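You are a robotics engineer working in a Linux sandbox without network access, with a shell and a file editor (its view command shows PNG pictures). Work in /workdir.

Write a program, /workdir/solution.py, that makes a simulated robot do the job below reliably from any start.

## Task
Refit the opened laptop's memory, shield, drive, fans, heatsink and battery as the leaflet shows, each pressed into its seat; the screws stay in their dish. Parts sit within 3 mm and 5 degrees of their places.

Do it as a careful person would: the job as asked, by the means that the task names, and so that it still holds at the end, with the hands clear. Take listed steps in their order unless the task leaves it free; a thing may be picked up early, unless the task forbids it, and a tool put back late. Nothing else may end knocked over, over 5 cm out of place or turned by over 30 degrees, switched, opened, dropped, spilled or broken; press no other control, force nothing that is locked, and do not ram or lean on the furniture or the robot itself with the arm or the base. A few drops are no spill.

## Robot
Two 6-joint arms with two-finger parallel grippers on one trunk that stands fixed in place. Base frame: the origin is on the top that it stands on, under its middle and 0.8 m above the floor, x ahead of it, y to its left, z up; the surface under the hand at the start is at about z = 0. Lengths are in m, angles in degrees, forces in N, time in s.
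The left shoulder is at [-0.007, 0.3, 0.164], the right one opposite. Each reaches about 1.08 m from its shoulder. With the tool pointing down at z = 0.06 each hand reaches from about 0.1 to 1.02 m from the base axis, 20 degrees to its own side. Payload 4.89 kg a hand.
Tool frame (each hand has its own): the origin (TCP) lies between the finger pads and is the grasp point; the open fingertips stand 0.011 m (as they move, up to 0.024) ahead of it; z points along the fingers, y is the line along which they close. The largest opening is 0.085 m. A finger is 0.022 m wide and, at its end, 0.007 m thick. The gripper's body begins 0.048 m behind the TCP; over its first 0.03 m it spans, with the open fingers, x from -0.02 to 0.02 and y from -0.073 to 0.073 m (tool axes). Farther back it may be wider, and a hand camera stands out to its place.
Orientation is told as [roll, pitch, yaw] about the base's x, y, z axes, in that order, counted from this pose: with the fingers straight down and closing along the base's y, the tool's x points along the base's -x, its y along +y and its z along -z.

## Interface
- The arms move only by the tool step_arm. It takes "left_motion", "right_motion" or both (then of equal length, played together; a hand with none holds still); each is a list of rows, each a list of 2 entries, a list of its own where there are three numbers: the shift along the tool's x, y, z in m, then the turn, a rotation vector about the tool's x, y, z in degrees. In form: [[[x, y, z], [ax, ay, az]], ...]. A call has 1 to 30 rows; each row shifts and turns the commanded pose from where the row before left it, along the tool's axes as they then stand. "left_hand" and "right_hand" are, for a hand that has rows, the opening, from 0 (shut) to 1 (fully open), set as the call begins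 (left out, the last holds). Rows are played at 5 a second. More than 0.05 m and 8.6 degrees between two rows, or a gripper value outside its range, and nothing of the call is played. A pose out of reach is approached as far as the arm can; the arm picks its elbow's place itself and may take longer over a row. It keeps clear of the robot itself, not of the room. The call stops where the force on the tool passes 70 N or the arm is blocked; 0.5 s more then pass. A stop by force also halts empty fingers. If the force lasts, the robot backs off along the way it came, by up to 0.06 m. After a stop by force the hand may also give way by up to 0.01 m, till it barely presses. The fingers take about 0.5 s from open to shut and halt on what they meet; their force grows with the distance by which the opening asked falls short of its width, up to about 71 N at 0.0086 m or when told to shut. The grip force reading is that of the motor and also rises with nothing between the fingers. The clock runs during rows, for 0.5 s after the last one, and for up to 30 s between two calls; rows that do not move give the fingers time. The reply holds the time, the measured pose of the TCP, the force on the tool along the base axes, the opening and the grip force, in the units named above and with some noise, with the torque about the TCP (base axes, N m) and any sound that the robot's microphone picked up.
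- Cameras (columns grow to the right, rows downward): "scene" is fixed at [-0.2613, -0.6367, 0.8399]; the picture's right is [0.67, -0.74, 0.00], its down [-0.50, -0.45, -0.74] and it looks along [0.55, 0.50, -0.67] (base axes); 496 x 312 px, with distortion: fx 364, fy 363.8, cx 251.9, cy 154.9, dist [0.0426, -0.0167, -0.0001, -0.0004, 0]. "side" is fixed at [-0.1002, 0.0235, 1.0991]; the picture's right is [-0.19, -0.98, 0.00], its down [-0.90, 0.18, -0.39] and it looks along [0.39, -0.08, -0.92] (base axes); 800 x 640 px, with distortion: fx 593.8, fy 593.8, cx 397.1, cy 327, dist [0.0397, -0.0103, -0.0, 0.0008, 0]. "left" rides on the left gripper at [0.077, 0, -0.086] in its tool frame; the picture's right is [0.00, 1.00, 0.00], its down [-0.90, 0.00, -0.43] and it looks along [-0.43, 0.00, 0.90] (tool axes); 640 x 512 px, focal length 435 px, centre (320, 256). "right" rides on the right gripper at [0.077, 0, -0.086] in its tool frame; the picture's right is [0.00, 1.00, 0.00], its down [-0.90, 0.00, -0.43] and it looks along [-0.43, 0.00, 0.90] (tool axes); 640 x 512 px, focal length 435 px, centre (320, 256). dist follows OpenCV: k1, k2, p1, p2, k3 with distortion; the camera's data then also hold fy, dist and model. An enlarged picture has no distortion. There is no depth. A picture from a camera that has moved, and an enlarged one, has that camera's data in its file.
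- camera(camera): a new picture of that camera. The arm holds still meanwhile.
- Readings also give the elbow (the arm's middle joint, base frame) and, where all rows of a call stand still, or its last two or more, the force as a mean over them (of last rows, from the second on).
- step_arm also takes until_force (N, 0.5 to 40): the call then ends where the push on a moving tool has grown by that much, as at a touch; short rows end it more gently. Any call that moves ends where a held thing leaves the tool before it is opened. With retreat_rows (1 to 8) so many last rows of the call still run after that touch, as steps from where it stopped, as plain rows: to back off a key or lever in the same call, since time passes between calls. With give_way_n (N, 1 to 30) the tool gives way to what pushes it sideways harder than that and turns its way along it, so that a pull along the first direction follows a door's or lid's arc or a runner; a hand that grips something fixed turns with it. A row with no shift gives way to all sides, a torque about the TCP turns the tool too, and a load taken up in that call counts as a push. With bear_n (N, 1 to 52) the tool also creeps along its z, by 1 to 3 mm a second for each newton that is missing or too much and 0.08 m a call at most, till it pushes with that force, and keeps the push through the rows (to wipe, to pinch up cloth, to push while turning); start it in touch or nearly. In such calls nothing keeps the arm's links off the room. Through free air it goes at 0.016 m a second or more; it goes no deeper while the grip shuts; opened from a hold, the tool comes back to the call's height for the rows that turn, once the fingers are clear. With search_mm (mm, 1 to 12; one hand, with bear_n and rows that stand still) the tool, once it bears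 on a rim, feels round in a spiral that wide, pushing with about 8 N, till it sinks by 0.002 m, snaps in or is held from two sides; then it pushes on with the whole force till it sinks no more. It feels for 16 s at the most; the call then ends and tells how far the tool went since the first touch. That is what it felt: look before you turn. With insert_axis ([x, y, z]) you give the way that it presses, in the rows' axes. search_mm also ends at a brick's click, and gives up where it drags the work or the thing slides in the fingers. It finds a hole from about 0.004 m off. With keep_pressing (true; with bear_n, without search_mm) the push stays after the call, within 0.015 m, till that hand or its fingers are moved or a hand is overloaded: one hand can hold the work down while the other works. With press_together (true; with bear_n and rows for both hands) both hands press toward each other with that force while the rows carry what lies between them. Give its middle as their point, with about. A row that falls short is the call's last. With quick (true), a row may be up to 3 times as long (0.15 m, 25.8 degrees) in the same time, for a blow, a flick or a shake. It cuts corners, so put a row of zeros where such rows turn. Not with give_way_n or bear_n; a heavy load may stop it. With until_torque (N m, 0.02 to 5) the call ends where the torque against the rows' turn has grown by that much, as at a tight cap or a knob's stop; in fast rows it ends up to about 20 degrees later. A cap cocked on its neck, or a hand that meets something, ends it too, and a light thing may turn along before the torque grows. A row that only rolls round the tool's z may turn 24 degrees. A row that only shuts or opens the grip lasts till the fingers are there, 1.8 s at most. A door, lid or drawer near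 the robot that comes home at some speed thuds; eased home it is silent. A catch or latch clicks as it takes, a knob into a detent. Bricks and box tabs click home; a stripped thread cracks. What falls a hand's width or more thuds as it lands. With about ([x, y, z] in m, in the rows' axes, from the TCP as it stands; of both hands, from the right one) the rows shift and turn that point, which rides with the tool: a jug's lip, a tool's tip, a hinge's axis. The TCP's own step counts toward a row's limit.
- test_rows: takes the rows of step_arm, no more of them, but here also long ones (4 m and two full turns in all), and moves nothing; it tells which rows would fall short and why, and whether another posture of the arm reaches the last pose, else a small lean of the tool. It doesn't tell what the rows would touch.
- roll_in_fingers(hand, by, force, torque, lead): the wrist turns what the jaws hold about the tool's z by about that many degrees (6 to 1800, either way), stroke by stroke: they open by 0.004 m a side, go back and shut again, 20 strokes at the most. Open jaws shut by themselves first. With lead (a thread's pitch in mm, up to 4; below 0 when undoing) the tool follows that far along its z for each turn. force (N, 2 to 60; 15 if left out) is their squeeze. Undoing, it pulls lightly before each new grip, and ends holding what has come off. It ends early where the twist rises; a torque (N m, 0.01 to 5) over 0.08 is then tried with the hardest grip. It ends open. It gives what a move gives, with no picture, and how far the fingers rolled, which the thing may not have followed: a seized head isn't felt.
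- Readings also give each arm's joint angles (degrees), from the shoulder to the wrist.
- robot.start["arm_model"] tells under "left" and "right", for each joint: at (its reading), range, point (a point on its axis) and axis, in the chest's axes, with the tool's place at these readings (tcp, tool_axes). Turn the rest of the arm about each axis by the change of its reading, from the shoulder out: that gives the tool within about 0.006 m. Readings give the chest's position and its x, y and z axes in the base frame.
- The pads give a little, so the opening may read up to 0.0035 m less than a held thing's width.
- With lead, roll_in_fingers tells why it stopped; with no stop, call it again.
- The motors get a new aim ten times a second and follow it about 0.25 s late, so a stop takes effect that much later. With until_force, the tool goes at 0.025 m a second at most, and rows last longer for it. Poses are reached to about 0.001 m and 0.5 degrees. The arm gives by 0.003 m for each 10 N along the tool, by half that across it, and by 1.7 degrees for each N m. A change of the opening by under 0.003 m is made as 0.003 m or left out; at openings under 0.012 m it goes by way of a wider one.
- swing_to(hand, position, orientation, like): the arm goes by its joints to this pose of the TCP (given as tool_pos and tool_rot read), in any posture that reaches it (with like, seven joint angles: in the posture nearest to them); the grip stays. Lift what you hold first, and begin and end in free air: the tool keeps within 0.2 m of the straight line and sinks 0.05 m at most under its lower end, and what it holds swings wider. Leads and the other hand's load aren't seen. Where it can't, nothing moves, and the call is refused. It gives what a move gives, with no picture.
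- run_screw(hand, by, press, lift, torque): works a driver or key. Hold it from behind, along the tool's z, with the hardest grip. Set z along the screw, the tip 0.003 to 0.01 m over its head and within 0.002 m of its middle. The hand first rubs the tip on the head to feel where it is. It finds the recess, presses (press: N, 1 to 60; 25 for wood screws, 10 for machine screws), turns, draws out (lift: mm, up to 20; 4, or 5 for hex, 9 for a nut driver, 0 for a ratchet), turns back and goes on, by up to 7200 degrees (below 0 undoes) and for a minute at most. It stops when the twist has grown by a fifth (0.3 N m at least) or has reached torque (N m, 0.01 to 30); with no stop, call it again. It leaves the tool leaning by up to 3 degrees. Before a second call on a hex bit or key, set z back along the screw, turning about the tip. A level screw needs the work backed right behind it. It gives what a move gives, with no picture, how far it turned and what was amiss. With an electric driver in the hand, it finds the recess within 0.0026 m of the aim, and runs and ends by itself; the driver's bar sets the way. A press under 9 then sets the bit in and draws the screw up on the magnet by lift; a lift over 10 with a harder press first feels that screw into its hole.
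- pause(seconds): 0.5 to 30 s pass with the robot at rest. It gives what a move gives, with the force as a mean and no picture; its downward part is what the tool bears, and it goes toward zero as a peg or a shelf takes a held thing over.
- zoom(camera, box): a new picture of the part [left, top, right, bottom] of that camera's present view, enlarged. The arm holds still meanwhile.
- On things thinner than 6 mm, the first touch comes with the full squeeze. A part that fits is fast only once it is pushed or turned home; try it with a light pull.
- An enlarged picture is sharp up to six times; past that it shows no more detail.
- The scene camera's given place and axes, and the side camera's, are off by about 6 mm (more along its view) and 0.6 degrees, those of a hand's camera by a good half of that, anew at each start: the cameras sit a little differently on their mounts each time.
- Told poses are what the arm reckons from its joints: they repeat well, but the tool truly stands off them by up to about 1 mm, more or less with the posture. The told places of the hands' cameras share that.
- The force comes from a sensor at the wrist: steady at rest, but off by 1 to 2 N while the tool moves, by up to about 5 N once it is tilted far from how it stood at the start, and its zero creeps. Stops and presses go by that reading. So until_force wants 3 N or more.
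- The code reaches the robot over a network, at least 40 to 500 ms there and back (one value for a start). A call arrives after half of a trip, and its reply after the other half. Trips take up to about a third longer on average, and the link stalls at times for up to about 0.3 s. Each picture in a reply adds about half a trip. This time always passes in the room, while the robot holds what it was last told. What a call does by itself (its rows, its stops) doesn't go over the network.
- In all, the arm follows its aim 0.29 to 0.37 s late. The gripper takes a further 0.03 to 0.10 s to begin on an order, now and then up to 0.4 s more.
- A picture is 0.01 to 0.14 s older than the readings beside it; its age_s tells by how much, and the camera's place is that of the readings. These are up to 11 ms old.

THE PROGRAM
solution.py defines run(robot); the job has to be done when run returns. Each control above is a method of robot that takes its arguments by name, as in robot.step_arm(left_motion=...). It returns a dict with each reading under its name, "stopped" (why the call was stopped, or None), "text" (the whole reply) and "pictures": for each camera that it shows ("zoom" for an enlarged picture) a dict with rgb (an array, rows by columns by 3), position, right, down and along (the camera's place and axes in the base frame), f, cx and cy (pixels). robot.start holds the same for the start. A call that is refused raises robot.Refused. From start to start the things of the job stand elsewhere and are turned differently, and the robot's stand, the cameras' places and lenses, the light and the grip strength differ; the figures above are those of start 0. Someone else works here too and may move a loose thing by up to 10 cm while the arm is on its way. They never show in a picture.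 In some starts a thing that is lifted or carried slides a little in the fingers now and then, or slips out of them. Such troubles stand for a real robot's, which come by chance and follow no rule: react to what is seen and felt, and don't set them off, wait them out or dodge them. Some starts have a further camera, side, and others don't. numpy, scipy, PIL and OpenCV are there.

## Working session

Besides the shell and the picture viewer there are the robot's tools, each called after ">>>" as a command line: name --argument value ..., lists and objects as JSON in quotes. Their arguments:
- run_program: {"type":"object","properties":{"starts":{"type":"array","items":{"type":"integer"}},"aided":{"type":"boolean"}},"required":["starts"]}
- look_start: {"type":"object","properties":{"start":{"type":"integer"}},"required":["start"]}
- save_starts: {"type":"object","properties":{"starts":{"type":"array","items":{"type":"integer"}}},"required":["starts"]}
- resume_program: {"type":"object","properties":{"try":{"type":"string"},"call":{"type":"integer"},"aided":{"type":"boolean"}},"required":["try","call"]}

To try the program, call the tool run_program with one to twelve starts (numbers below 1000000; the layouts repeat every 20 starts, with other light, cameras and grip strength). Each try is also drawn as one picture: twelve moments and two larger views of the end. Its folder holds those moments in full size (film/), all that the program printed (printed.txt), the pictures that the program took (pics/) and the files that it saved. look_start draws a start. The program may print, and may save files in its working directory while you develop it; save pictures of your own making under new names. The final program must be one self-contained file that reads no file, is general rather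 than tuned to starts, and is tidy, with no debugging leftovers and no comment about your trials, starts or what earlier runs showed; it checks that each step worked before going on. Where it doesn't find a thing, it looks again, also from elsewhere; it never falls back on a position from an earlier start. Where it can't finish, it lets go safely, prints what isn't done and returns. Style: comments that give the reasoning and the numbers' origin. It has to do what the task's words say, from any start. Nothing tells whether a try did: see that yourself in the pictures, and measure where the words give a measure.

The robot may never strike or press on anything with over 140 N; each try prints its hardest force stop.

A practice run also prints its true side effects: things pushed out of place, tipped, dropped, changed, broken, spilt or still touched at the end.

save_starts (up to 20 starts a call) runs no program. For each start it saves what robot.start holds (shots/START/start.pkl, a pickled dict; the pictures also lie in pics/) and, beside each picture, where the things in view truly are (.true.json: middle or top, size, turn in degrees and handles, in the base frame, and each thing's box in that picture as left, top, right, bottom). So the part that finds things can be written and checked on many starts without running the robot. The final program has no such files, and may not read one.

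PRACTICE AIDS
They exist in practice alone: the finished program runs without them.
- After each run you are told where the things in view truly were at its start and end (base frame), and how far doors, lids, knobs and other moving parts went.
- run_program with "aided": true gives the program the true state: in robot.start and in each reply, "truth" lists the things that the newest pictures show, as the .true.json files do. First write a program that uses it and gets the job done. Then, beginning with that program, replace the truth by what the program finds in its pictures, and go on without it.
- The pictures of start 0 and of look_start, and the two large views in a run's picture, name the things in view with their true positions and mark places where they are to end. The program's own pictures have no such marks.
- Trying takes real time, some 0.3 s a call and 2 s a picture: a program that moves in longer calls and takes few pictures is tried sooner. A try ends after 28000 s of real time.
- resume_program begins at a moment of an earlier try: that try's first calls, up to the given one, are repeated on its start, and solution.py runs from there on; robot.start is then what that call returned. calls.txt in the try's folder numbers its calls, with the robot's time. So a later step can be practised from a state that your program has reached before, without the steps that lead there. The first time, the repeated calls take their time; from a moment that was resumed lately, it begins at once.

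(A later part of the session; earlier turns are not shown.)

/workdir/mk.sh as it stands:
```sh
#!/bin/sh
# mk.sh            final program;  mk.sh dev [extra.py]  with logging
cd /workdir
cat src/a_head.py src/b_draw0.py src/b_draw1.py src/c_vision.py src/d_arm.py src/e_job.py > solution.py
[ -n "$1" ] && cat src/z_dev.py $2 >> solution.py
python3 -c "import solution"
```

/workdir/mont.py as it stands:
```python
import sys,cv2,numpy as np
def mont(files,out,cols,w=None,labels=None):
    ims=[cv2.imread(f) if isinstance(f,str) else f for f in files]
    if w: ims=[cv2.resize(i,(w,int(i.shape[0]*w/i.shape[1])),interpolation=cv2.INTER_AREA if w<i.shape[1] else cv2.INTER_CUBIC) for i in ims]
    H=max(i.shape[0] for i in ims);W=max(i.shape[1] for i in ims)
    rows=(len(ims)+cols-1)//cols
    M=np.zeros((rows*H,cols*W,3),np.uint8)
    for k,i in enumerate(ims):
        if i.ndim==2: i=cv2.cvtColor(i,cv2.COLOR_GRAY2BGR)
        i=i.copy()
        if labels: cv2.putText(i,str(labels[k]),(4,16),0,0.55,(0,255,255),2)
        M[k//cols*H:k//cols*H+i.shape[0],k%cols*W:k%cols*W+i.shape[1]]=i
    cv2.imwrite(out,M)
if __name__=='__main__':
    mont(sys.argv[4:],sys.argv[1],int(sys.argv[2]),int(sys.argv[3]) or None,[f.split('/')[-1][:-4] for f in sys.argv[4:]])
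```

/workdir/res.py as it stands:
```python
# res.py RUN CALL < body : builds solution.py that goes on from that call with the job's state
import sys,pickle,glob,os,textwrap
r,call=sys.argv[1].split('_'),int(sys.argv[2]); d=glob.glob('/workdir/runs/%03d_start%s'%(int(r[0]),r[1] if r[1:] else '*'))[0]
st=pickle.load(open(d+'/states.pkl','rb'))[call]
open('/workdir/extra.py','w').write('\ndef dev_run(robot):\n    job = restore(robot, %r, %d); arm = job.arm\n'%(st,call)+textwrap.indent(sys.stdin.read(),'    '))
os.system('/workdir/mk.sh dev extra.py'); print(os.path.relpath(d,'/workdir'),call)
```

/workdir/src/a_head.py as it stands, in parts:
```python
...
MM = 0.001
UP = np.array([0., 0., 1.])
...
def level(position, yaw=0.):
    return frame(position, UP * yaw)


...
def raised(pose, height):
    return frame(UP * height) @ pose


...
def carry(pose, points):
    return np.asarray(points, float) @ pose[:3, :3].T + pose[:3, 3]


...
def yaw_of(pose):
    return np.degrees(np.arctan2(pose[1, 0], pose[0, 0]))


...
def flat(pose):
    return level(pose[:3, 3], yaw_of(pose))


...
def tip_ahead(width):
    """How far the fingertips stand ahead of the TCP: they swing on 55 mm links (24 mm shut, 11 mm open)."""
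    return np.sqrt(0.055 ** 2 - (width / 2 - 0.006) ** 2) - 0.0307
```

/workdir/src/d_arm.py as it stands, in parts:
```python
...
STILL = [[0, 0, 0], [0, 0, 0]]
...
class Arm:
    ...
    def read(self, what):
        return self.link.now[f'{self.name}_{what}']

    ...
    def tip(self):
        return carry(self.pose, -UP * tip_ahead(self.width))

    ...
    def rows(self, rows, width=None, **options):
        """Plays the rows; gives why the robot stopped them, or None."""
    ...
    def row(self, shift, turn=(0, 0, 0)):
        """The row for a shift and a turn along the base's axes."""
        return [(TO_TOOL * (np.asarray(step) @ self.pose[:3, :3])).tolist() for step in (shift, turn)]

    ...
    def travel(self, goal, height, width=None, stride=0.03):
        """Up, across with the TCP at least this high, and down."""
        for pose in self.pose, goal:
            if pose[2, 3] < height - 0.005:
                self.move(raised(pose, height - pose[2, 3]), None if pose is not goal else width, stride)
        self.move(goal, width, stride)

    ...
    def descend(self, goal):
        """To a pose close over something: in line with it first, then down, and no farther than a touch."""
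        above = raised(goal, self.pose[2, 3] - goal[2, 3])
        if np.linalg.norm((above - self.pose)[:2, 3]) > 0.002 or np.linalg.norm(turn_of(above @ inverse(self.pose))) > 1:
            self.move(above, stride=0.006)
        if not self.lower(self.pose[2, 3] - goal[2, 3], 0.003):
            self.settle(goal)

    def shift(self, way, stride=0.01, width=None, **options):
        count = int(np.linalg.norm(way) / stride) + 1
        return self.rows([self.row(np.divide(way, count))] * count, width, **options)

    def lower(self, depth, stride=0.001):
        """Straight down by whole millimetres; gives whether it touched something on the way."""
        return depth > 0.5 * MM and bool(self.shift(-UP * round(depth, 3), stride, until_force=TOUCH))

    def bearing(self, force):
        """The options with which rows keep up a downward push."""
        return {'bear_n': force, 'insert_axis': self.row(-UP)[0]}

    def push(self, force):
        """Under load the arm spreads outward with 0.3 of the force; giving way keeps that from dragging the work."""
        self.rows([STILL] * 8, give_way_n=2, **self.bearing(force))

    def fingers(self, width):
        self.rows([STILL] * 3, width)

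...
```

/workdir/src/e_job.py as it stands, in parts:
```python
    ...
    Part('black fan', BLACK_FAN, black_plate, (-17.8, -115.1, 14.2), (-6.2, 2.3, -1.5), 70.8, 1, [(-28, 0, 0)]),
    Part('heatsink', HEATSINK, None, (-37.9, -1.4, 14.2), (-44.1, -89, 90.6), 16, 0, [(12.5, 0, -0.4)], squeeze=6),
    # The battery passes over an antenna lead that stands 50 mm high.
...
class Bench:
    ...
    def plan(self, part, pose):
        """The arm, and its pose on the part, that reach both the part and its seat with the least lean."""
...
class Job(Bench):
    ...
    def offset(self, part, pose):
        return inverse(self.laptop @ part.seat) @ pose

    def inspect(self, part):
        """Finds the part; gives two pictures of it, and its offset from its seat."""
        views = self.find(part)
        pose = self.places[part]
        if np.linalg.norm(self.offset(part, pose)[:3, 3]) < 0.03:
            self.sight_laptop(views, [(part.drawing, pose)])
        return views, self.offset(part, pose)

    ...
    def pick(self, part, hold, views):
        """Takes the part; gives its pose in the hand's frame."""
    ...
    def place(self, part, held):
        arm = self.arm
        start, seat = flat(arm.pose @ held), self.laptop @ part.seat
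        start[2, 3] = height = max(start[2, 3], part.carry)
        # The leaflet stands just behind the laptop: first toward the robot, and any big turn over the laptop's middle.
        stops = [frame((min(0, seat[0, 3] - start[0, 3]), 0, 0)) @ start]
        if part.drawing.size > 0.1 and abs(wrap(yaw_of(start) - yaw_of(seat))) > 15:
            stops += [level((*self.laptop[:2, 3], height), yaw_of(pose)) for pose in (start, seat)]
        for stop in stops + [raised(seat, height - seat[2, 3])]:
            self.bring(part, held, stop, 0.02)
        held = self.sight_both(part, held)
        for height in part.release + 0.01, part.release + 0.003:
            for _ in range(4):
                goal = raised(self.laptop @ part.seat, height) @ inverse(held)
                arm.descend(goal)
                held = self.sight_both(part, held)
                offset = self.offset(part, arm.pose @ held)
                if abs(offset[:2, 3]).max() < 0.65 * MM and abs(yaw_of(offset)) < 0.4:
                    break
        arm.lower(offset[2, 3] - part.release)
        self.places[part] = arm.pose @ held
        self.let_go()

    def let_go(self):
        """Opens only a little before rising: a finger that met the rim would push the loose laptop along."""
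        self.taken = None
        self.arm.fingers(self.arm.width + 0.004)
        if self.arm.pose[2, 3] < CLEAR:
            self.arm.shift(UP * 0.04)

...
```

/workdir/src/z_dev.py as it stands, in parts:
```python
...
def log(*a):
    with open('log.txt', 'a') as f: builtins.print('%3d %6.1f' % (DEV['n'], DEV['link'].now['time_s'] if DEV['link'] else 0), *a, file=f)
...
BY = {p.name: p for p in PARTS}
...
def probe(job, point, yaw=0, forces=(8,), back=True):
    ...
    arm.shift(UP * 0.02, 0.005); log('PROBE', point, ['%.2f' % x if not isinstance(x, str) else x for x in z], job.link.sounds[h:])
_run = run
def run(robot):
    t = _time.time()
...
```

View /workdir/runs/041_start12/film.png

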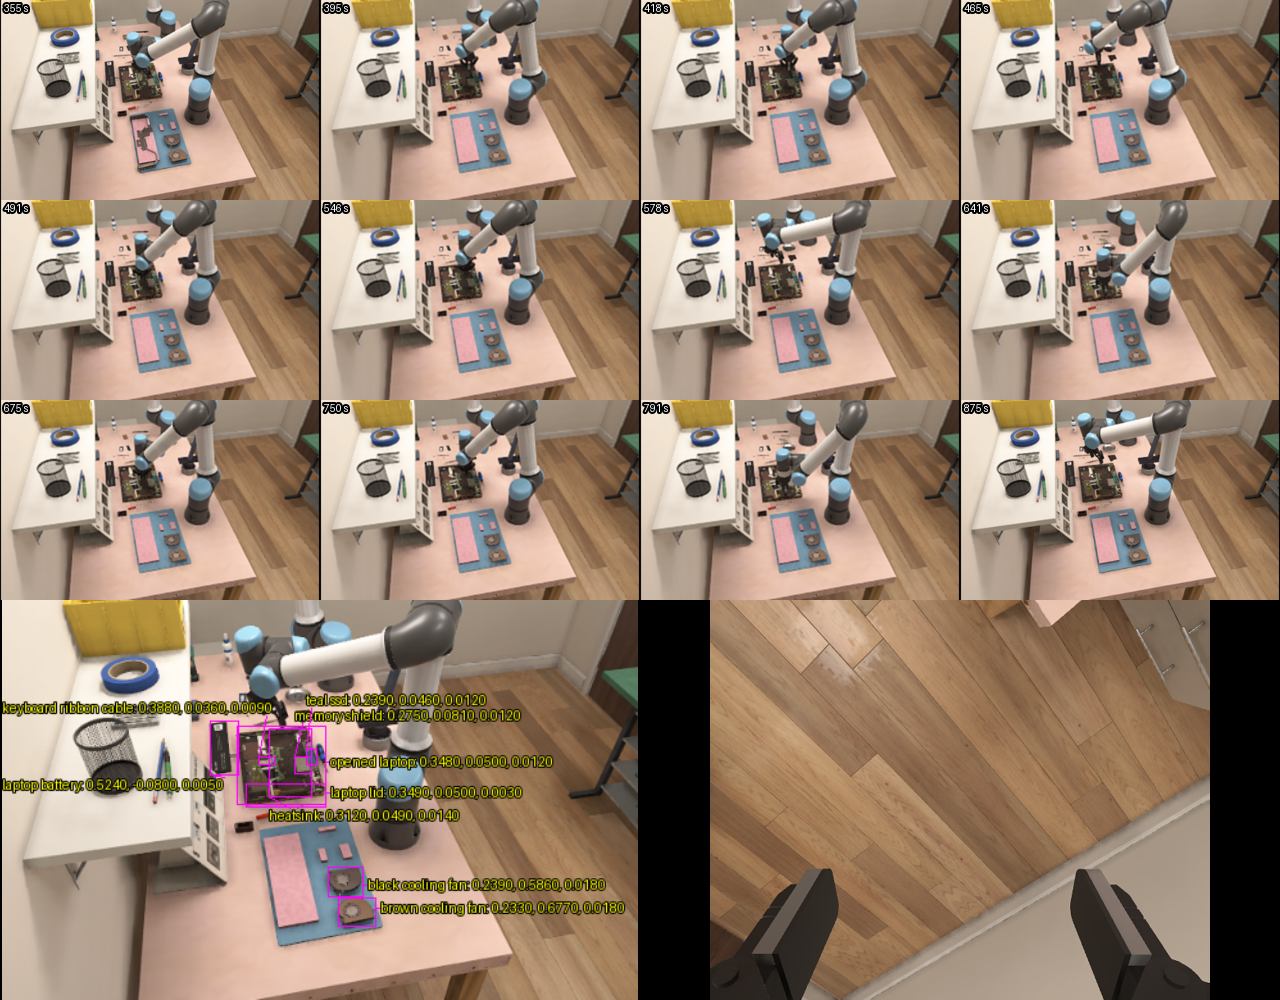

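```bash
cd /workdir && sed -n '/^def dev_run/,$p' runs/037_start12/solution.py | cut -c1-200 | tail -n +3; grep -v "  locate" runs/037_start12/log.txt | sed 's/stopped in row.*changed by*//; s/  */ /g' | cut -c1-150 | sed -n '1,40p'; python3 mont.py v/a.png 3 560 runs/036_start12/z_{a,b,d,e,f,g}.png
```

```text
    H=BY['heatsink']
    def drag(point, way, yaw=0):
        goal = level(carry(job.laptop, np.multiply(point, MM)) + UP * tip_ahead(0), yaw_of(job.laptop) + yaw)
        arm.travel(raised(goal, 0.02), 0.06, 0); arm.descend(raised(goal, 0.006)); arm.lower(0.012)
        for w in way:
            arm.rows([arm.row(np.multiply(w, MM))] + [STILL]*3, **arm.bearing(5))
        arm.shift(UP * 0.02, 0.005)
    drag((-25,0,14), [(0,1,0)]*2, 90)
    job.inspect(H)
    for pt in [(-20,161,14),(-20,-160,14)]: probe(job,pt,0,(6,))
    drag((-25,0,14), [(0,1,0)]*2, 90)
    job.inspect(H)
    for pt in [(-20,161,14),(-20,-160,14)]: probe(job,pt,0,(6,))
    job.touch(H, H.hold(0,0), H.presses[0])
    for f in (15,30,50): arm.rows([STILL]*8, give_way_n=2, **arm.bearing(f))
    arm.shift(UP * 0.03, 0.005)
    job.inspect(H)
326 611.4 left {'until_force': 3.5} tip [325.7 51.54 19.93] [0.0, -0.1, 89.8] F [-0.4, 0.8, 1.3] w 0.0 49.9 
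327 613.5 left {'until_force': 3.5} tip [325.9 51.24 16.33] [0.0, -0.1, 89.8] F [-0.6, 0.5, 1.0] w 0.0 52.3 ['']
328 615.1 left {'bear_n': 5} tip [326.04 51.6 16.23] [-0.1, 0.0, 89.8] F [-2.1, -0.8, 5.4] w 0.0 51.7 
329 616.7 left {'bear_n': 5} tip [325.64 52.6 16.23] [-0.1, 0.0, 89.8] F [-1.8, -1.2, 5.3] w 0.0 52.0 
335 628.6 INSPECT heatsink left (-0.15 -0.90 2.13 | 0.66 -0.11 0.10)
337 634.2 left {'until_force': 3.5} tip [331.04 211.62 19.53] [-0.2, -0.1, -0.1] F [-0.6, -0.3, 0.9] w 0.0 49.4 
339 637.3 left {'until_force': 3.5} tip [331.48 212.52 17.03] [-0.2, -0.2, -0.1] F [-1.1, 0.6, 1.1] w 0.0 49.6 ['']
340 639.7 left {'bear_n': 6} tip [331.48 212.52 16.93] [-0.2, -0.2, -0.1] F [-1.9, 1.0, 4.1] w 0.0 51.8 
341 641.6 PROBE (-20, 161, 14) ['17.03', '16.93'] []
343 646.6 left {'until_force': 3.5} tip [ 330.84 -108.22 20.73] [0.2, -0.1, -0.1] F [-0.5, 0.8, 0.6] w 0.0 50.0 
348 654.2 left {'until_force': 3.5} tip [ 331.14 -108.46 15.63] [0.1, -0.1, -0.1] F [-0.9, 0.7, 1.7] w 0.0 52.5 ['']
349 656.6 left {'bear_n': 6} tip [ 331.34 -108.52 14.43] [0.2, -0.1, -0.1] F [-1.8, 1.9, 6.3] w 0.0 51.9 
350 658.5 PROBE (-20, -160, 14) ['15.63', '14.43'] []
352 664.5 left {'until_force': 3.5} tip [325.26 51.57 20.93] [0.1, 0.3, 89.9] F [-0.9, 0.2, 0.7] w 0.0 49.2 
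355 668.8 left {'until_force': 3.5} tip [325.4 51.28 16.53] [0.0, -0.2, 90.0] F [-1.2, -0.2, 0.7] w 0.0 51.7 ['']
356 670.5 left {'bear_n': 5} tip [325.6 51.44 16.43] [0.0, -0.1, 90.0] F [-2.0, -1.6, 5.4] w 0.0 51.9 
357 672.1 left {'bear_n': 5} tip [325.64 53.04 16.63] [-0.1, -0.1, 90.0] F [-1.6, 0.6, 3.5] w 0.0 51.9 
363 684.1 INSPECT heatsink left (-0.07 -0.67 2.34 | 0.77 -0.36 -0.10)
365 689.6 left {'until_force': 3.5} tip [330.7 211.93 20.93] [0.3, 0.0, 0.0] F [-0.9, 0.3, 0.5] w 0.0 45.3 
367 692.6 left {'until_force': 3.5} tip [330.56 211.82 17.33] [-0.2, 0.1, 0.0] F [-1.2, -0.3, 0.5] w 0.0 45.2 ['']
368 695.0 left {'bear_n': 6} tip [330.6 211.72 16.93] [-0.2, 0.0, 0.0] F [-3.1, 0.5, 6.2] w 0.0 51.6 
369 696.8 PROBE (-20, 161, 14) ['17.33', '16.93'] []
371 702.1 left {'until_force': 3.5} tip [ 330.93 -108.67 20.23] [-0.4, -0.3, 0.1] F [-1.0, 0.5, -0.4] w 0.0 45.4 
373 705.7 left {'until_force': 3.5} tip [ 330.76 -108.62 15.43] [0.2, 0.1, 0.1] F [-1.7, 0.4, 2.5] w 0.0 51.6 ['']
374 708.2 left {'bear_n': 6} tip [ 330.96 -108.52 14.83] [0.2, 0.1, 0.1] F [-2.0, 1.3, 5.5] w 0.0 52.1 
375 710.0 PROBE (-20, -160, 14) ['15.43', '14.83'] []
379 718.9 left {'until_force': 3.5} tip [324.72 49.1 20.93] [0.2, 0.0, 90.2] F [-1.2, -0.8, 0.5] w 0.0 45.5 
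380 721.1 left {'until_force': 3.5} tip [325.12 48.9 16.43] [0.2, 0.0, 90.2] F [-0.8, -0.1, 0.9] w 0.0 51.6 ['']
381 723.5 left {'give_way_n': 2, 'bear_n': 15} tip [325.26 48.64 15.73] [0.1, -0.1, 90.7] F [-1.5, -1.3, 13.0] w 0.0 52.0 
382 726.0 left {'give_way_n': 2, 'bear_n': 30} tip [325.22 48.64 15.43] [-0.3, -0.1, 90.7] F [-0.1, 0.7, 30.5] w 0.0 52.1 
383 728.4 left {'give_way_n': 2, 'bear_n': 50} tip [325.18 48.63 15.23] [-0.2, -0.3, 90.7] F [-1.9, 1.4, 48.7] w 0.0 51.4 
389 740.9 INSPECT heatsink left (-0.09 -0.88 1.84 | 0.45 -0.02 -0.22)
```

View /workdir/v/a.png

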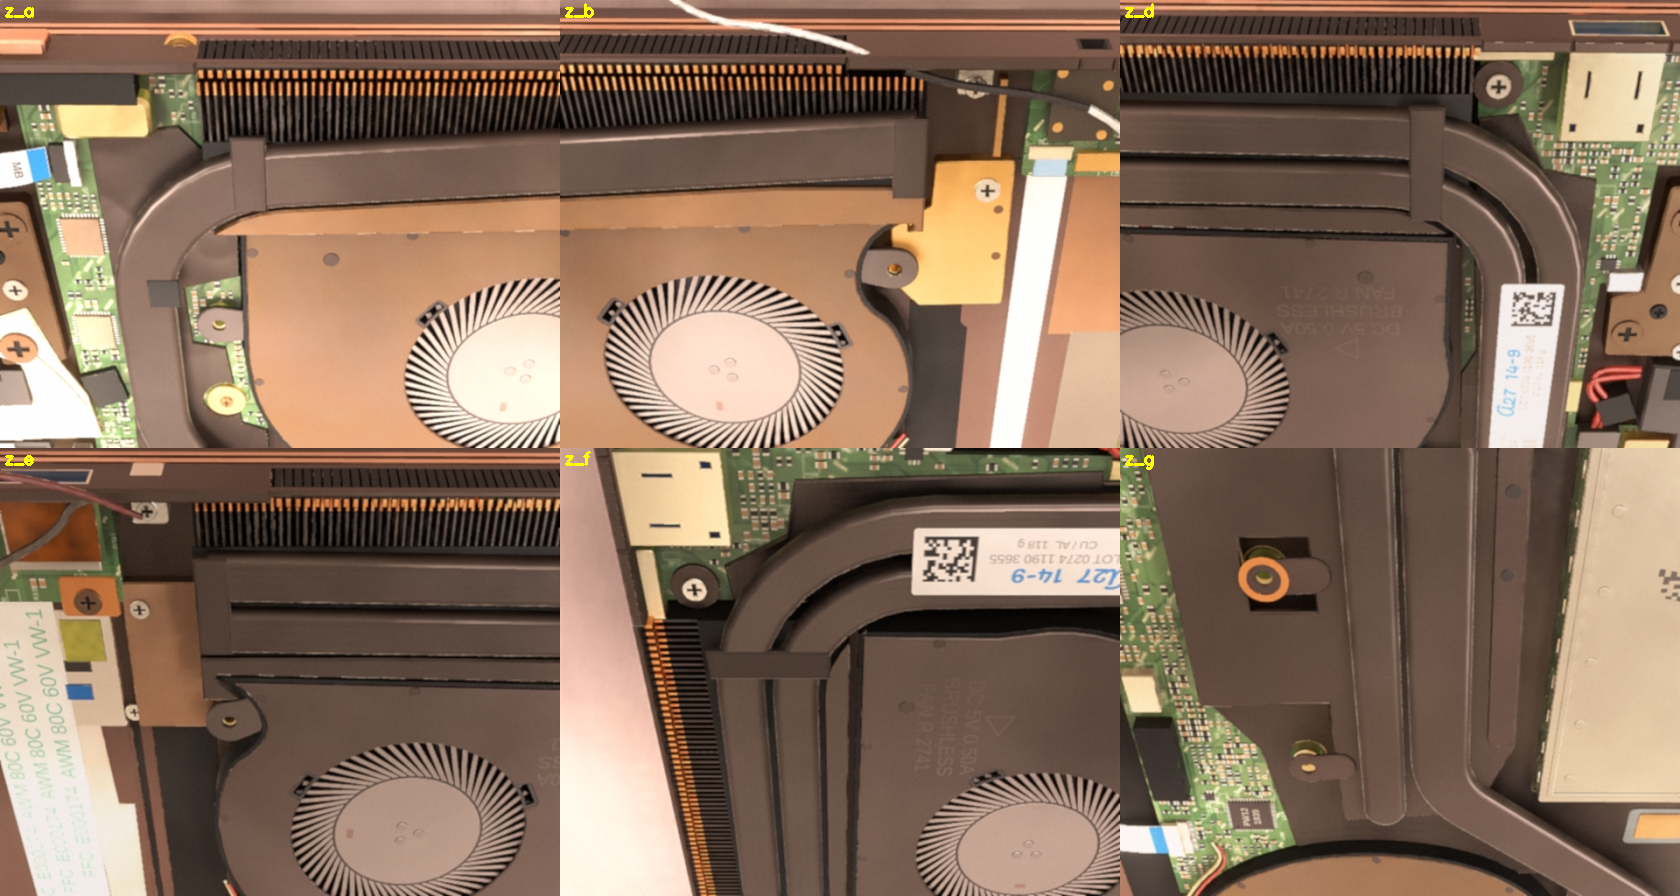

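```bash
cd /workdir && python3 - <<'EOF'
p='src/z_dev.py'; s=open(p).read()
s=s.replace("_run = run\n",'''def drag(job, point, ways, yaw=0, force=6):
    arm = job.arm; goal = level(carry(job.laptop, np.multiply(point, MM)) + UP * tip_ahead(0), yaw_of(job.laptop) + yaw)
    arm.travel(raised(goal, 0.02), 0.06, 0); arm.descend(raised(goal, 0.006)); arm.lower(0.012); t0 = arm.tip; out = []
    for w in [(0, 0)] + ways + [None]:
        if w is None: arm.push(2)
        else: arm.rows([arm.row(np.multiply((*w, 0), MM))] + [STILL] * 3, **arm.bearing(force))
        d = (arm.tip - t0) * 1000; F = arm.read('contact_force'); out.append('%.1f,%.1f z%.2f F%.1f,%.1f,%.0f' % (d[0], d[1], arm.tip[2] * 1000, *F))
    arm.shift(UP * 0.02, 0.005); log('PROBE drag', point, ' | '.join(out))
_run = run
''')
open(p,'w').write(s)
p='src/e_job.py'; s=open(p).read()
s=s.replace("(-44.1, -89, 90.6), 16, 0,","(-44.1, -86, 90.6), 16, 1,").replace("(-37.9, -1.4, 14.2)","(-38, -2.3, 15.2)")
s=s.replace("self.arm.fingers(self.arm.width + 0.004)","self.arm.fingers(self.arm.width + 0.003)")
s=s.replace("""        arm.lower(offset[2, 3] - part.release)
""","""        if arm.lower(offset[2, 3] - part.release):
            arm.shift(UP * MM)  # fingertips that bear on something would catch on it as they open
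""")
open(p,'w').write(s)
EOF
python3 res.py 35_12 188 <<'EOF'
part = BY['heatsink']
job.places[part] = job.laptop @ part.seat @ level(np.multiply((74.6,493.6,4), MM), 1)
views, off = job.inspect(part); hold = job.plan(part, job.places[part])[1]
job.place(part, job.pick(part, hold, views))
job.inspect(part)
X=[(-1,0)]*2+[(1,0)]*4+[(-1,0)]*2; Y=[(b,a) for a,b in X]
for pt in [(-20,161,14),(-20,-160,14)]:
    drag(job,pt,X); job.inspect(part)
for pt in [(-20,161,14),(-20,-160,14)]:
    drag(job,pt,Y); job.inspect(part)
for pt in [(-25,0,14),(-30,33,14),(-56,-45,14)]:
    if job.link.sounds[-1:] != ['snap']: probe(job,pt,90,(10,22,36,52))
job.inspect(part)
for pt,yaw in [((-20,161,14),0),((-20,-160,14),0),((-25,0,14),90)]: probe(job,pt,yaw,(5,))
job.inspect(part)
EOF
```

```text
runs/035_start12 188
```

>>> resume_program --try "runs/035_start12" --call 188

```text
start 12: the program ran to its end; ended at 719 s after 186 calls; force stops 0; side effects: none; picture: runs/042_start12/film.png
truly, at the start (base frame, m): memory module middle [0.281, 0.48, 0.016], turned -89.0 degrees; memory shield middle [0.216, 0.479, 0.013], turned -89.0 degrees; teal ssd middle [0.251, 0.385, 0.016], turned 1.0 degrees; brown cooling fan middle [0.233, 0.677, 0.018], turned -89.0 degrees; black cooling fan middle [0.239, 0.586, 0.018], turned -89.0 degrees; heatsink middle [0.387, 0.543, 0.016], turned -89.0 degrees; laptop battery middle [0.524, -0.08, 0.005], turned -90.0 degrees; keyboard connector latch middle [0.365, 0.036, 0.012], turned to -0.0 degrees (shut 0.0, open 90.0); touchpad connector latch middle [0.364, 0.074, 0.012], turned to -0.0 degrees (shut 0.0, open 90.0); keyboard ribbon cable middle [0.388, 0.036, 0.009], turned to -0.0 degrees (shut 0.0,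 open 50.0); touchpad ribbon cable middle [0.388, 0.073, 0.009], turned to -0.0 degrees (shut 0.0, open 50.0); backlight ribbon cable middle [0.376, 0.011, 0.01], turned to -0.0 degrees (shut 0.0, open 50.0); sensor ribbon cable middle [0.377, 0.0, 0.01], turned to -0.0 degrees (shut 0.0, open 50.0); opened laptop middle [0.348, 0.05, 0.012], turned -90.0 degrees; usb board connector latch middle [0.364, -0.029, 0.012], turned to -0.0 degrees (shut 0.0, open 90.0); laptop lid middle [0.349, 0.05, 0.003], turned to -0.0 degrees (shut 0.0, open 135.0)
truly, at the end (base frame, m): memory shield middle [0.274, 0.081, 0.012], turned -90.0 degrees; teal ssd middle [0.239, 0.046, 0.012], turned -90.0 degrees; brown cooling fan middle [0.233, 0.677, 0.018], turned -89.0 degrees; black cooling fan middle [0.239, 0.586, 0.018], turned -89.0 degrees; heatsink middle [0.312, 0.049, 0.013], turned -90.0 degrees; laptop battery middle [0.524, -0.08, 0.005], turned -90.0 degrees; touchpad connector latch middle [0.364, 0.073, 0.012], turned to -0.0 degrees (shut 0.0, open 90.0); keyboard connector latch middle [0.365, 0.036, 0.012], turned to -0.0 degrees (shut 0.0, open 90.0); touchpad ribbon cable middle [0.388, 0.073, 0.009], turned to -0.0 degrees (shut 0.0, open 50.0); opened laptop middle [0.348, 0.05, 0.012], turned -90.0 degrees; keyboard ribbon cable middle [0.388, 0.036, 0.009], turned to -0.0 degrees (shut 0.0, open 50.0); audio board connector latch middle [0.364, 0.131, 0.012], turned to -0.0 degrees (shut 0.0, open 90.0); laptop lid middle [0.349, 0.05, 0.003], turned to -0.0 degrees (shut 0.0, open 135.0); backlight connector latch middle [0.365, 0.01, 0.012], turned to -0.0 degrees (shut 0.0, open 90.0); audio board ribbon cable middle [0.375, 0.133, 0.01], turned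 to -0.0 degrees (shut 0.0, open 50.0); backlight ribbon cable middle [0.376, 0.01, 0.01], turned to 0.0 degrees (shut 0.0, open 50.0)
truly, parts that move: keyboard connector latch turns from 0 (shut) to 90 (open) degrees: -0 at the start, -0 to -0 on the way, -0 at the end; touchpad connector latch turns from 0 (shut) to 90 (open) degrees: -0 at the start, -0 to -0 on the way, -0 at the end; keyboard ribbon cable turns from 0 (shut) to 50 (open) degrees: -0 at the start, -0 to -0 on the way, -0 at the end; touchpad ribbon cable turns from 0 (shut) to 50 (open) degrees: -0 at the start, -0 to -0 on the way, -0 at the end; backlight ribbon cable turns from 0 (shut) to 50 (open) degrees: -0 at the start, -0 to -0 on the way, 0 at the end; sensor ribbon cable turns from 0 (shut) to 50 (open) degrees: -0 at the start, -0 to -0 on the way, -0 at the end; usb board connector latch turns from 0 (shut) to 90 (open) degrees: -0 at the start, -0 to -0 on the way, -0 at the end; laptop lid turns from 0 (shut) to 135 (open) degrees: -0 at the start, -0 to -0 on the way, -0 at the end
real 501 s; 0 troubles; spsp 3 seated
```

```bash
cd /workdir && grep "PROBE\|INSPECT\|heard\|!!!!\|offset\|_hand\|Error" runs/042_start12/log.txt | sed 's/stopped in row.*changed by*//; s/  */ /g' | cut -c1-390
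```

```text
192 362.9 INSPECT heatsink left (75.21 493.80 3.09 | -0.76 0.21 1.03)
199 377.1 left {'left_hand': 0.118} tip [344.72 455.71 14.44] [0.2, 0.2, 91.6] F [-0.8, 1.4, 1.4] w 0.016 41.6 
205 389.6 offset heatsink (-1.98 1.56 36.74 | -0.30 -0.60 0.26) held (85.90 -45.74 -19.94 | -1.14 -0.35 -90.48)
208 394.6 offset heatsink (0.54 -0.44 10.74 | -0.25 0.10 -0.34) held (85.95 -45.83 -19.96 | -1.41 -0.07 -90.56)
213 400.9 offset heatsink (-0.34 -0.48 3.17 | -0.48 0.09 -0.02) held (85.95 -45.83 -19.99 | -1.58 0.12 -90.53)
216 406.4 left {'left_hand': 0.22} tip [267.43 -38.13 14.11] [1.1, -0.4, 90.3] F [-0.7, 0.4, 0.1] w 0.0189 0.1 
222 418.4 INSPECT heatsink left (0.13 0.20 1.07 | 0.37 -0.49 -0.55)
236 444.3 PROBE drag (-20, 161, 14) 0.1,-0.1 z16.53 F-2.6,1.9,6 | 0.2,-0.1 z16.53 F0.2,1.2,6 | -0.1,0.2 z16.33 F-0.6,1.7,8 | -0.1,0.2 z16.43 F0.3,1.5,5 | -0.1,0.2 z16.43 F-2.3,2.0,6 | 1.2,0.3 z16.73 F-1.9,0.9,4 | 1.9,0.1 z16.43 F-3.1,1.6,6 | 1.9,0.1 z16.43 F0.2,0.8,5 | 1.6,0.2 z16.43 F-0.4,0.9,5 | 0.8,0.4 z16.63 F-0.6,0.8,2
241 451.9 INSPECT heatsink left (0.15 0.14 0.71 | 0.22 -0.40 -0.90)
256 479.5 PROBE drag (-20, -160, 14) 0.1,-0.1 z15.83 F-1.2,1.1,5 | 0.0,-0.0 z15.83 F1.0,1.1,7 | -1.1,-0.4 z16.13 F0.4,1.2,7 | -1.0,-0.4 z16.13 F-2.0,1.3,5 | -0.2,-0.6 z15.63 F-3.5,1.3,5 | 0.6,-0.5 z15.63 F-2.5,1.7,7 | 1.9,-0.2 z14.53 F-1.6,1.5,6 | 1.4,-0.2 z14.43 F-0.9,0.9,6 | 1.2,-0.3 z14.63 F-0.8,1.1,6 | 0.1,-0.3 z15.53 F-1.1,0.7,1
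261 486.5 INSPECT heatsink left (-0.04 0.24 0.95 | 0.69 -0.43 -0.28)
275 512.8 PROBE drag (-20, 161, 14) 0.1,-0.1 z16.73 F-2.2,0.9,6 | 0.1,-0.1 z16.83 F-2.3,1.0,6 | 0.1,-0.6 z16.73 F-1.6,3.4,6 | 0.1,-0.7 z16.73 F-2.2,1.4,6 | 0.2,-0.6 z16.73 F-2.7,-1.6,6 | 0.5,0.4 z16.63 F-0.9,-3.0,5 | 0.6,0.6 z16.63 F-0.5,-4.2,5 | 0.6,0.6 z16.63 F-3.0,-2.6,6 | 0.6,0.5 z16.63 F-2.7,0.6,6 | 0.7,0.2 z16.73 F-0.7,0.2,0
280 520.4 INSPECT heatsink left (0.18 -0.17 0.37 | 0.52 -0.28 -0.45)
295 548.4 PROBE drag (-20, -160, 14) 0.0,-0.1 z15.13 F-1.7,0.6,5 | 0.0,-1.0 z14.33 F-1.4,2.7,6 | 0.3,-1.5 z14.43 F-1.2,2.7,6 | 0.3,-1.4 z14.43 F-1.6,0.7,6 | 0.4,-1.4 z14.43 F-2.0,-2.5,5 | -0.1,-0.6 z14.33 F-1.8,-2.7,5 | 0.3,0.4 z14.33 F-2.7,-1.9,7 | 0.3,0.4 z14.43 F-1.9,0.6,6 | 0.3,0.0 z14.33 F-1.6,2.6,6 | 0.2,0.0 z15.63 F-1.7,0.0,2
300 555.6 INSPECT heatsink left (0.46 0.09 0.46 | 0.60 -0.11 -0.55)
314 588.5 PROBE (-25, 0, 14) ['16.53', '16.03', '15.63', '15.53', '15.43', '15.43', '15.53', '15.63', '15.83', '16.43'] []
322 604.8 left {'give_way_n': 2, 'bear_n': 52} tip [320.09 83.68 15.33] [-0.7, -0.2, 90.0] F [-1.6, 0.8, 52.9] w 0.0 52.1 ['heard: snap']
326 614.5 left {'give_way_n': 2, 'bear_n': 2} tip [319.17 83.95 16.33] [0.3, -0.6, 90.1] F [-0.8, 0.6, 2.7] w 0.0 51.5 ['heard: pop']
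327 616.3 PROBE (-30, 33, 14) ['16.53', '16.33', '15.83', '15.73', '15.33', 'snap', '15.43', '15.63', '15.73', '16.33', 'pop'] []
334 631.8 left {'give_way_n': 2, 'bear_n': 52} tip [294.58 5.68 14.63] [-0.9, 1.0, 90.1] F [0.1, 0.6, 49.1] w 0.0 52.0 ['heard: snap']
338 641.5 left {'give_way_n': 2, 'bear_n': 2} tip [293.53 6.57 16.13] [-0.3, 0.3, 90.1] F [-0.3, 0.2, 1.4] w 0.0 51.7 ['heard: pop']
339 643.3 PROBE (-56, -45, 14) ['16.13', '15.33', '15.03', '14.93', '14.63', 'snap', '14.73', '14.83', '14.93', '16.13', 'pop'] []
344 653.5 INSPECT heatsink left (0.49 -0.09 0.33 | 0.51 -0.14 -0.57)
353 672.6 PROBE (-20, 161, 14) ['16.83', '16.63', '16.63', '16.73'] []
361 690.5 PROBE (-20, -160, 14) ['15.83', '15.33', '14.63', '15.43'] []
369 708.7 PROBE (-25, 0, 14) ['16.53', '16.43', '16.33', '16.33'] []
374 719.0 INSPECT heatsink left (0.42 0.14 0.40 | 0.49 0.05 -0.57)
```

```bash
cd /workdir && python3 res.py 42_12 374 <<'EOF'
part = BY['heatsink']
job.inspect(part)
L=(-20,161,14)
drag(job,L,[(-1.5,0),(-1,0),(-1,0),(-1,0)]); job.inspect(part)
drag(job,L,[(0,2),(0,1),(0,1)]); job.inspect(part)
drag(job,(-20,-160,14),[]); 
for pt in [(-25,0,14),(-30,33,14),(-56,-45,14)]:
    if job.link.sounds[-1:] != ['snap']: probe(job,pt,90,(10,22,36,52))
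job.inspect(part)
for pt,yaw in [((-20,161,14),0),((-20,-160,14),0),((-25,0,14),90)]: probe(job,pt,yaw,(5,))
job.inspect(part)
EOF
```

```text
runs/042_start12 374
```

>>> resume_program --try "runs/042_start12" --call 374

```text
start 12: the program ran to its end; ended at 971 s after 125 calls; force stops 0; side effects: none; picture: runs/043_start12/film.png
truly, at the start (base frame, m): memory module middle [0.281, 0.48, 0.016], turned -89.0 degrees; memory shield middle [0.216, 0.479, 0.013], turned -89.0 degrees; teal ssd middle [0.251, 0.385, 0.016], turned 1.0 degrees; brown cooling fan middle [0.233, 0.677, 0.018], turned -89.0 degrees; black cooling fan middle [0.239, 0.586, 0.018], turned -89.0 degrees; heatsink middle [0.387, 0.543, 0.016], turned -89.0 degrees; laptop battery middle [0.524, -0.08, 0.005], turned -90.0 degrees; keyboard connector latch middle [0.365, 0.036, 0.012], turned to -0.0 degrees (shut 0.0, open 90.0); touchpad connector latch middle [0.364, 0.074, 0.012], turned to -0.0 degrees (shut 0.0, open 90.0); keyboard ribbon cable middle [0.388, 0.036, 0.009], turned to -0.0 degrees (shut 0.0, open 50.0); touchpad ribbon cable middle [0.388, 0.073, 0.009], turned to -0.0 degrees (shut 0.0, open 50.0); backlight ribbon cable middle [0.376, 0.011, 0.01], turned to -0.0 degrees (shut 0.0, open 50.0); sensor ribbon cable middle [0.377, 0.0, 0.01], turned to -0.0 degrees (shut 0.0, open 50.0); opened laptop middle [0.348, 0.05, 0.012], turned -90.0 degrees; usb board connector latch middle [0.364, -0.029, 0.012], turned to -0.0 degrees (shut 0.0, open 90.0); laptop lid middle [0.349, 0.05, 0.003], turned to -0.0 degrees (shut 0.0, open 135.0)
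truly, at the end (base frame, m): memory shield middle [0.274, 0.081, 0.012], turned -90.0 degrees; teal ssd middle [0.239, 0.047, 0.012], turned -90.0 degrees; brown cooling fan middle [0.233, 0.677, 0.018], turned -89.0 degrees; black cooling fan middle [0.239, 0.586, 0.018], turned -89.0 degrees; heatsink middle [0.312, 0.05, 0.013], turned -90.0 degrees; laptop battery middle [0.524, -0.08, 0.005], turned -90.0 degrees; touchpad connector latch middle [0.364, 0.074, 0.012], turned to -0.0 degrees (shut 0.0, open 90.0); keyboard connector latch middle [0.365, 0.037, 0.012], turned to -0.0 degrees (shut 0.0, open 90.0); touchpad ribbon cable middle [0.388, 0.074, 0.009], turned to -0.0 degrees (shut 0.0, open 50.0); opened laptop middle [0.348, 0.05, 0.012], turned -90.0 degrees; keyboard ribbon cable middle [0.388, 0.036, 0.009], turned to -0.0 degrees (shut 0.0, open 50.0); audio board connector latch middle [0.364, 0.132, 0.012], turned to -0.0 degrees (shut 0.0, open 90.0); laptop lid middle [0.349, 0.05, 0.003], turned to -0.0 degrees (shut 0.0, open 135.0); backlight connector latch middle [0.365, 0.011, 0.012], turned to -0.0 degrees (shut 0.0, open 90.0); audio board ribbon cable middle [0.375, 0.133, 0.01], turned to -0.0 degrees (shut 0.0, open 50.0); backlight ribbon cable middle [0.376, 0.011, 0.01], turned to 0.0 degrees (shut 0.0, open 50.0)
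truly, parts that move: keyboard connector latch turns from 0 (shut) to 90 (open) degrees: -0 at the start, -0 to -0 on the way, -0 at the end; touchpad connector latch turns from 0 (shut) to 90 (open) degrees: -0 at the start, -0 to -0 on the way, -0 at the end; keyboard ribbon cable turns from 0 (shut) to 50 (open) degrees: -0 at the start, -0 to -0 on the way, -0 at the end; touchpad ribbon cable turns from 0 (shut) to 50 (open) degrees: -0 at the start, -0 to -0 on the way, -0 at the end; backlight ribbon cable turns from 0 (shut) to 50 (open) degrees: -0 at the start, -0 to -0 on the way, 0 at the end; sensor ribbon cable turns from 0 (shut) to 50 (open) degrees: -0 at the start, -0 to -0 on the way, -0 at the end; usb board connector latch turns from 0 (shut) to 90 (open) degrees: -0 at the start, -0 to -0 on the way, -0 at the end; laptop lid turns from 0 (shut) to 135 (open) degrees: -0 at the start, -0 to -0 on the way, -0 at the end
real 330 s; 0 troubles; spsp 3 seated
```

```bash
cd /workdir && grep "PROBE\|INSPECT\|heard\|!!!!\|offset\|_hand\|Error" runs/043_start12/log.txt | sed 's/stopped in row.*changed by*//; s/  */ /g' | cut -c1-390
```

```text
378 726.0 INSPECT heatsink left (0.45 0.01 0.36 | 0.57 -0.19 -0.53)
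389 747.0 PROBE drag (-20, 161, 14) 0.0,-0.0 z16.83 F-2.3,0.5,6 | -0.4,-0.0 z16.83 F2.1,-0.3,5 | -0.7,0.5 z16.93 F2.1,-0.4,5 | -2.0,0.3 z16.83 F2.3,-1.1,5 | -2.4,0.4 z16.83 F2.4,-1.0,6 | -3.6,0.3 z16.83 F-0.3,-1.6,1
394 754.7 INSPECT heatsink left (0.53 -0.09 0.22 | 0.48 0.00 -0.61)
404 774.0 PROBE drag (-20, 161, 14) 0.0,0.0 z16.63 F-3.4,0.6,7 | 0.1,0.6 z16.73 F-1.3,-4.9,6 | 0.0,1.0 z16.73 F-1.6,-6.1,6 | 0.1,2.3 z16.63 F-2.1,-7.4,6 | -0.3,2.8 z16.63 F-2.2,0.6,3
409 781.6 INSPECT heatsink left (0.49 -0.12 0.27 | 0.48 -0.16 -0.58)
419 800.3 PROBE drag (-20, -160, 14) -0.0,-0.0 z15.33 F-1.8,0.8,5 | 0.0,0.0 z15.63 F-0.7,0.1,2
432 832.1 PROBE (-25, 0, 14) ['16.23', '15.83', '15.53', '15.43', '15.33', '15.33', '15.43', '15.53', '15.73', '16.43'] []
442 850.6 left {'give_way_n': 2, 'bear_n': 52} tip [320.95 85.04 15.43] [-0.6, -0.1, 90.2] F [-0.5, 0.7, 49.8] w 0.0 51.6 ['heard: snap']
446 860.2 left {'give_way_n': 2, 'bear_n': 2} tip [319.7 85.37 16.43] [0.0, -0.4, 90.2] F [-0.3, 0.1, 0.9] w 0.0 52.3 ['heard: pop']
447 862.1 PROBE (-30, 33, 14) ['16.33', '16.13', '15.93', '15.73', '15.43', 'snap', '15.53', '15.73', '15.83', '16.43', 'pop'] []
455 878.6 left {'give_way_n': 2, 'bear_n': 52} tip [294.23 6.56 14.63] [-0.8, 0.8, 89.7] F [-1.8, 1.0, 50.9] w 0.0 52.2 ['heard: snap']
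459 888.3 left {'give_way_n': 2, 'bear_n': 2} tip [293.08 7.23 16.23] [-0.2, 0.4, 89.7] F [0.1, 0.0, 1.4] w 0.0 51.7 ['heard: pop']
460 890.1 PROBE (-56, -45, 14) ['16.23', '15.33', '15.03', '14.93', '14.63', 'snap', '14.73', '14.83', '14.93', '16.23', 'pop'] []
465 900.2 INSPECT heatsink left (0.44 -0.11 0.31 | 0.53 -0.14 -0.56)
474 919.2 PROBE (-20, 161, 14) ['17.03', '16.83', '16.83', '16.93'] []
485 940.7 PROBE (-20, -160, 14) ['15.83', '15.53', '15.43', '15.63'] []
494 960.5 PROBE (-25, 0, 14) ['16.23', '16.13', '16.13', '16.23'] []
499 970.6 INSPECT heatsink left (0.49 -0.09 0.51 | 0.57 -0.24 -0.54)
```

```bash
cd /workdir && python3 - <<'EOF'
p='src/z_dev.py'; s=open(p).read()
s=s.replace("_run = run\n",'''def pinch(job, spot, width, ways, force=4, z=0.014):
    arm = job.arm; P = flat(job.places[BY['heatsink']]); p = carry(P, np.multiply((*spot, 0), MM)); p[2] = z + tip_ahead(width * MM)
    goal = level(p, yaw_of(P) + 90)
    arm.travel(raised(goal, 0.02), 0.06, (width + 5) * MM); arm.descend(raised(goal, 0.006)); arm.descend(goal); arm.fingers((width - 3) * MM); t0 = arm.tip; out = ['w %.1f g %.0f off %s' % (arm.width * 1000, arm.read('grasp_force'), (arm.pose - goal)[:3, 3] * 1000)]
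    for w in [(0, 0)] + ways + [None]:
        if w is None: arm.push(1.5)
        else: arm.rows([arm.row(np.multiply((*w, 0), MM))] + [STILL] * 3, **arm.bearing(force))
        d = (arm.tip - t0) * 1000; F = arm.read('contact_force'); out.append('%.1f,%.1f z%.2f F%.1f,%.1f,%.0f' % (d[0], d[1], arm.tip[2] * 1000, *F))
    arm.fingers(arm.width + 0.003); arm.shift(UP * 0.02, 0.005); log('PROBE pinch', spot, ' | '.join(out))
_run = run
''')
open(p,'w').write(s)
EOF
python3 res.py 42_12 374 <<'EOF'
part = BY['heatsink']
job.inspect(part)
L=(-20,161,14); R=(-20,-160,14)
for ways in ([(-1,0)]*3, [(0,1)]*2, [(-1,0)]*2):
    pinch(job,(-43.7,122),10,ways); job.inspect(part)
    probe(job,L,0,(8,)); probe(job,R,0,(8,))
    probe(job,(-25,10,14),90,(10,22,36,52))
    job.inspect(part)
    if job.link.sounds[-1:] == ['snap']: break
for pt,yaw in [((-20,161,14),0),((-20,-160,14),0),((-25,0,14),90)]: probe(job,pt,yaw,(5,))
EOF
```

```text
runs/042_start12 374
```

>>> resume_program --try "runs/042_start12" --call 374

```text
start 12: the program ran to its end; ended at 1129 s after 197 calls; force stops 0; side effects: none; picture: runs/044_start12/film.png
truly, at the start (base frame, m): memory module middle [0.281, 0.48, 0.016], turned -89.0 degrees; memory shield middle [0.216, 0.479, 0.013], turned -89.0 degrees; teal ssd middle [0.251, 0.385, 0.016], turned 1.0 degrees; brown cooling fan middle [0.233, 0.677, 0.018], turned -89.0 degrees; black cooling fan middle [0.239, 0.586, 0.018], turned -89.0 degrees; heatsink middle [0.387, 0.543, 0.016], turned -89.0 degrees; laptop battery middle [0.524, -0.08, 0.005], turned -90.0 degrees; keyboard connector latch middle [0.365, 0.036, 0.012], turned to -0.0 degrees (shut 0.0, open 90.0); touchpad connector latch middle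 [0.364, 0.074, 0.012], turned to -0.0 degrees (shut 0.0, open 90.0); keyboard ribbon cable middle [0.388, 0.036, 0.009], turned to -0.0 degrees (shut 0.0, open 50.0); touchpad ribbon cable middle [0.388, 0.073, 0.009], turned to -0.0 degrees (shut 0.0, open 50.0); backlight ribbon cable middle [0.376, 0.011, 0.01], turned to -0.0 degrees (shut 0.0, open 50.0); sensor ribbon cable middle [0.377, 0.0, 0.01], turned to -0.0 degrees (shut 0.0, open 50.0); opened laptop middle [0.348, 0.05, 0.012], turned -90.0 degrees; usb board connector latch middle [0.364, -0.029, 0.012], turned to -0.0 degrees (shut 0.0, open 90.0); laptop lid middle [0.349, 0.05, 0.003], turned to -0.0 degrees (shut 0.0, open 135.0)
truly, at the end (base frame, m): memory shield middle [0.275, 0.081, 0.012], turned -90.0 degrees; teal ssd middle [0.24, 0.047, 0.012], turned -90.0 degrees; brown cooling fan middle [0.233, 0.677, 0.018], turned -89.0 degrees; black cooling fan middle [0.239, 0.586, 0.018], turned -89.0 degrees; heatsink middle [0.313, 0.049, 0.013], turned -91.0 degrees; laptop battery middle [0.524, -0.08, 0.005], turned -90.0 degrees; opened laptop middle [0.349, 0.05, 0.012], turned -90.0 degrees; laptop lid middle [0.35, 0.05, 0.003], turned to -0.0 degrees (shut 0.0, open 135.0); keyboard connector latch middle [0.365, 0.036, 0.012], turned to -0.0 degrees (shut 0.0, open 90.0); touchpad connector latch middle [0.365, 0.074, 0.012], turned to -0.0 degrees (shut 0.0, open 90.0); backlight connector latch middle [0.366, 0.011, 0.012], turned to -0.0 degrees (shut 0.0, open 90.0); sensor connector latch middle [0.366, 0.0, 0.012], turned to -0.0 degrees (shut 0.0, open 90.0); keyboard ribbon cable middle [0.389, 0.036, 0.009], turned to -0.0 degrees (shut 0.0, open 50.0); backlight ribbon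 cable middle [0.377, 0.011, 0.01], turned to 0.0 degrees (shut 0.0, open 50.0); touchpad ribbon cable middle [0.389, 0.073, 0.009], turned to -0.0 degrees (shut 0.0, open 50.0); sensor ribbon cable middle [0.378, 0.0, 0.01], turned to -0.0 degrees (shut 0.0, open 50.0)
truly, parts that move: keyboard connector latch turns from 0 (shut) to 90 (open) degrees: -0 at the start, -0 to -0 on the way, -0 at the end; touchpad connector latch turns from 0 (shut) to 90 (open) degrees: -0 at the start, -0 to -0 on the way, -0 at the end; keyboard ribbon cable turns from 0 (shut) to 50 (open) degrees: -0 at the start, -0 to -0 on the way, -0 at the end; touchpad ribbon cable turns from 0 (shut) to 50 (open) degrees: -0 at the start, -0 to -0 on the way, -0 at the end; backlight ribbon cable turns from 0 (shut) to 50 (open) degrees: -0 at the start, -0 to -0 on the way, 0 at the end; sensor ribbon cable turns from 0 (shut) to 50 (open) degrees: -0 at the start, -0 to -0 on the way, -0 at the end; usb board connector latch turns from 0 (shut) to 90 (open) degrees: -0 at the start, -0 to -0 on the way, -0 at the end; laptop lid turns from 0 (shut) to 135 (open) degrees: -0 at the start, -0 to -0 on the way, -0 at the end
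real 560 s; 0 troubles;  3 seated
```

```bash
cd /workdir && grep "PROBE\|INSPECT\|heard\|!!!!\|offset\|Error" runs/044_start12/log.txt | sed 's/stopped in row.*changed by*//; s/  */ /g' | cut -c1-390
```

```text
378 726.0 INSPECT heatsink left (0.43 -0.02 0.45 | 0.56 -0.29 -0.56)
390 748.7 PROBE pinch (-43.7, 122) w 9.6 g 39 off [-0.64 0.15 -0.19] | -0.0,0.0 z13.71 F-5.9,0.8,5 | -0.0,0.0 z13.71 F-3.2,0.3,4 | -0.3,0.0 z13.71 F-0.6,-0.5,3 | -0.9,-0.0 z13.41 F-0.8,0.2,6 | -1.2,-0.1 z13.51 F-1.9,-0.2,1
395 758.7 INSPECT heatsink left (0.36 0.01 0.54 | 0.60 -0.30 -0.55)
404 777.8 PROBE (-20, 161, 14) ['17.03', '16.63', '16.53', '16.73'] []
411 794.4 PROBE (-20, -160, 14) ['15.43', '14.33', '14.43', '15.53'] []
424 826.3 PROBE (-25, 10, 14) ['16.53', '16.13', '15.43', '15.23', '15.23', '15.23', '15.33', '15.33', '15.63', '16.63'] []
429 836.5 INSPECT heatsink left (0.49 -0.11 0.42 | 0.50 -0.15 -0.58)
444 862.7 PROBE pinch (-43.7, 122) w 9.6 g 39 off [-0.59 -0.33 -0.09] | 0.0,0.0 z13.91 F-4.9,0.6,4 | 0.2,0.1 z13.91 F-5.2,-3.0,4 | 1.1,0.7 z13.71 F-4.2,-4.8,4 | 0.4,0.8 z14.01 F-1.2,0.4,4
449 872.8 INSPECT heatsink left (0.69 -0.01 0.72 | 0.56 -0.42 -0.63)
457 890.5 PROBE (-20, 161, 14) ['17.33', '16.83', '16.73', '16.93'] []
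465 908.5 PROBE (-20, -160, 14) ['15.43', '14.53', '14.63', '15.73'] []
479 941.3 PROBE (-25, 10, 14) ['16.43', '16.03', '15.53', '15.43', '15.33', '15.33', '15.43', '15.53', '15.83', '16.53'] []
484 951.4 INSPECT heatsink left (0.48 -0.09 0.39 | 0.48 -0.22 -0.54)
496 973.4 PROBE pinch (-43.7, 122) w 9.6 g 39 off [-0.38 -0.16 -0.29] | 0.0,0.0 z13.61 F-4.9,1.4,4 | 0.0,0.0 z13.61 F-2.0,0.7,4 | -0.4,-0.0 z13.61 F0.3,0.5,6 | -0.4,-0.0 z13.71 F-0.9,0.3,1
501 983.3 INSPECT heatsink left (0.72 -0.10 0.51 | 0.62 -0.28 -0.66)
512 1004.5 PROBE (-20, 161, 14) ['16.93', '16.53', '16.53', '17.03'] []
522 1024.8 PROBE (-20, -160, 14) ['15.63', '14.43', '14.33', '15.33'] []
538 1060.1 PROBE (-25, 10, 14) ['16.73', '16.03', '15.53', '15.33', '15.33', '15.33', '15.43', '15.53', '15.83', '16.63'] []
543 1070.1 INSPECT heatsink left (0.52 -0.10 0.49 | 0.47 -0.23 -0.57)
554 1091.2 PROBE (-20, 161, 14) ['16.73', '16.63', '16.63', '16.73'] []
563 1110.4 PROBE (-20, -160, 14) ['15.83', '15.53', '15.43', '15.73'] []
571 1128.7 PROBE (-25, 0, 14) ['16.33', '16.23', '16.23', '16.33'] []
```

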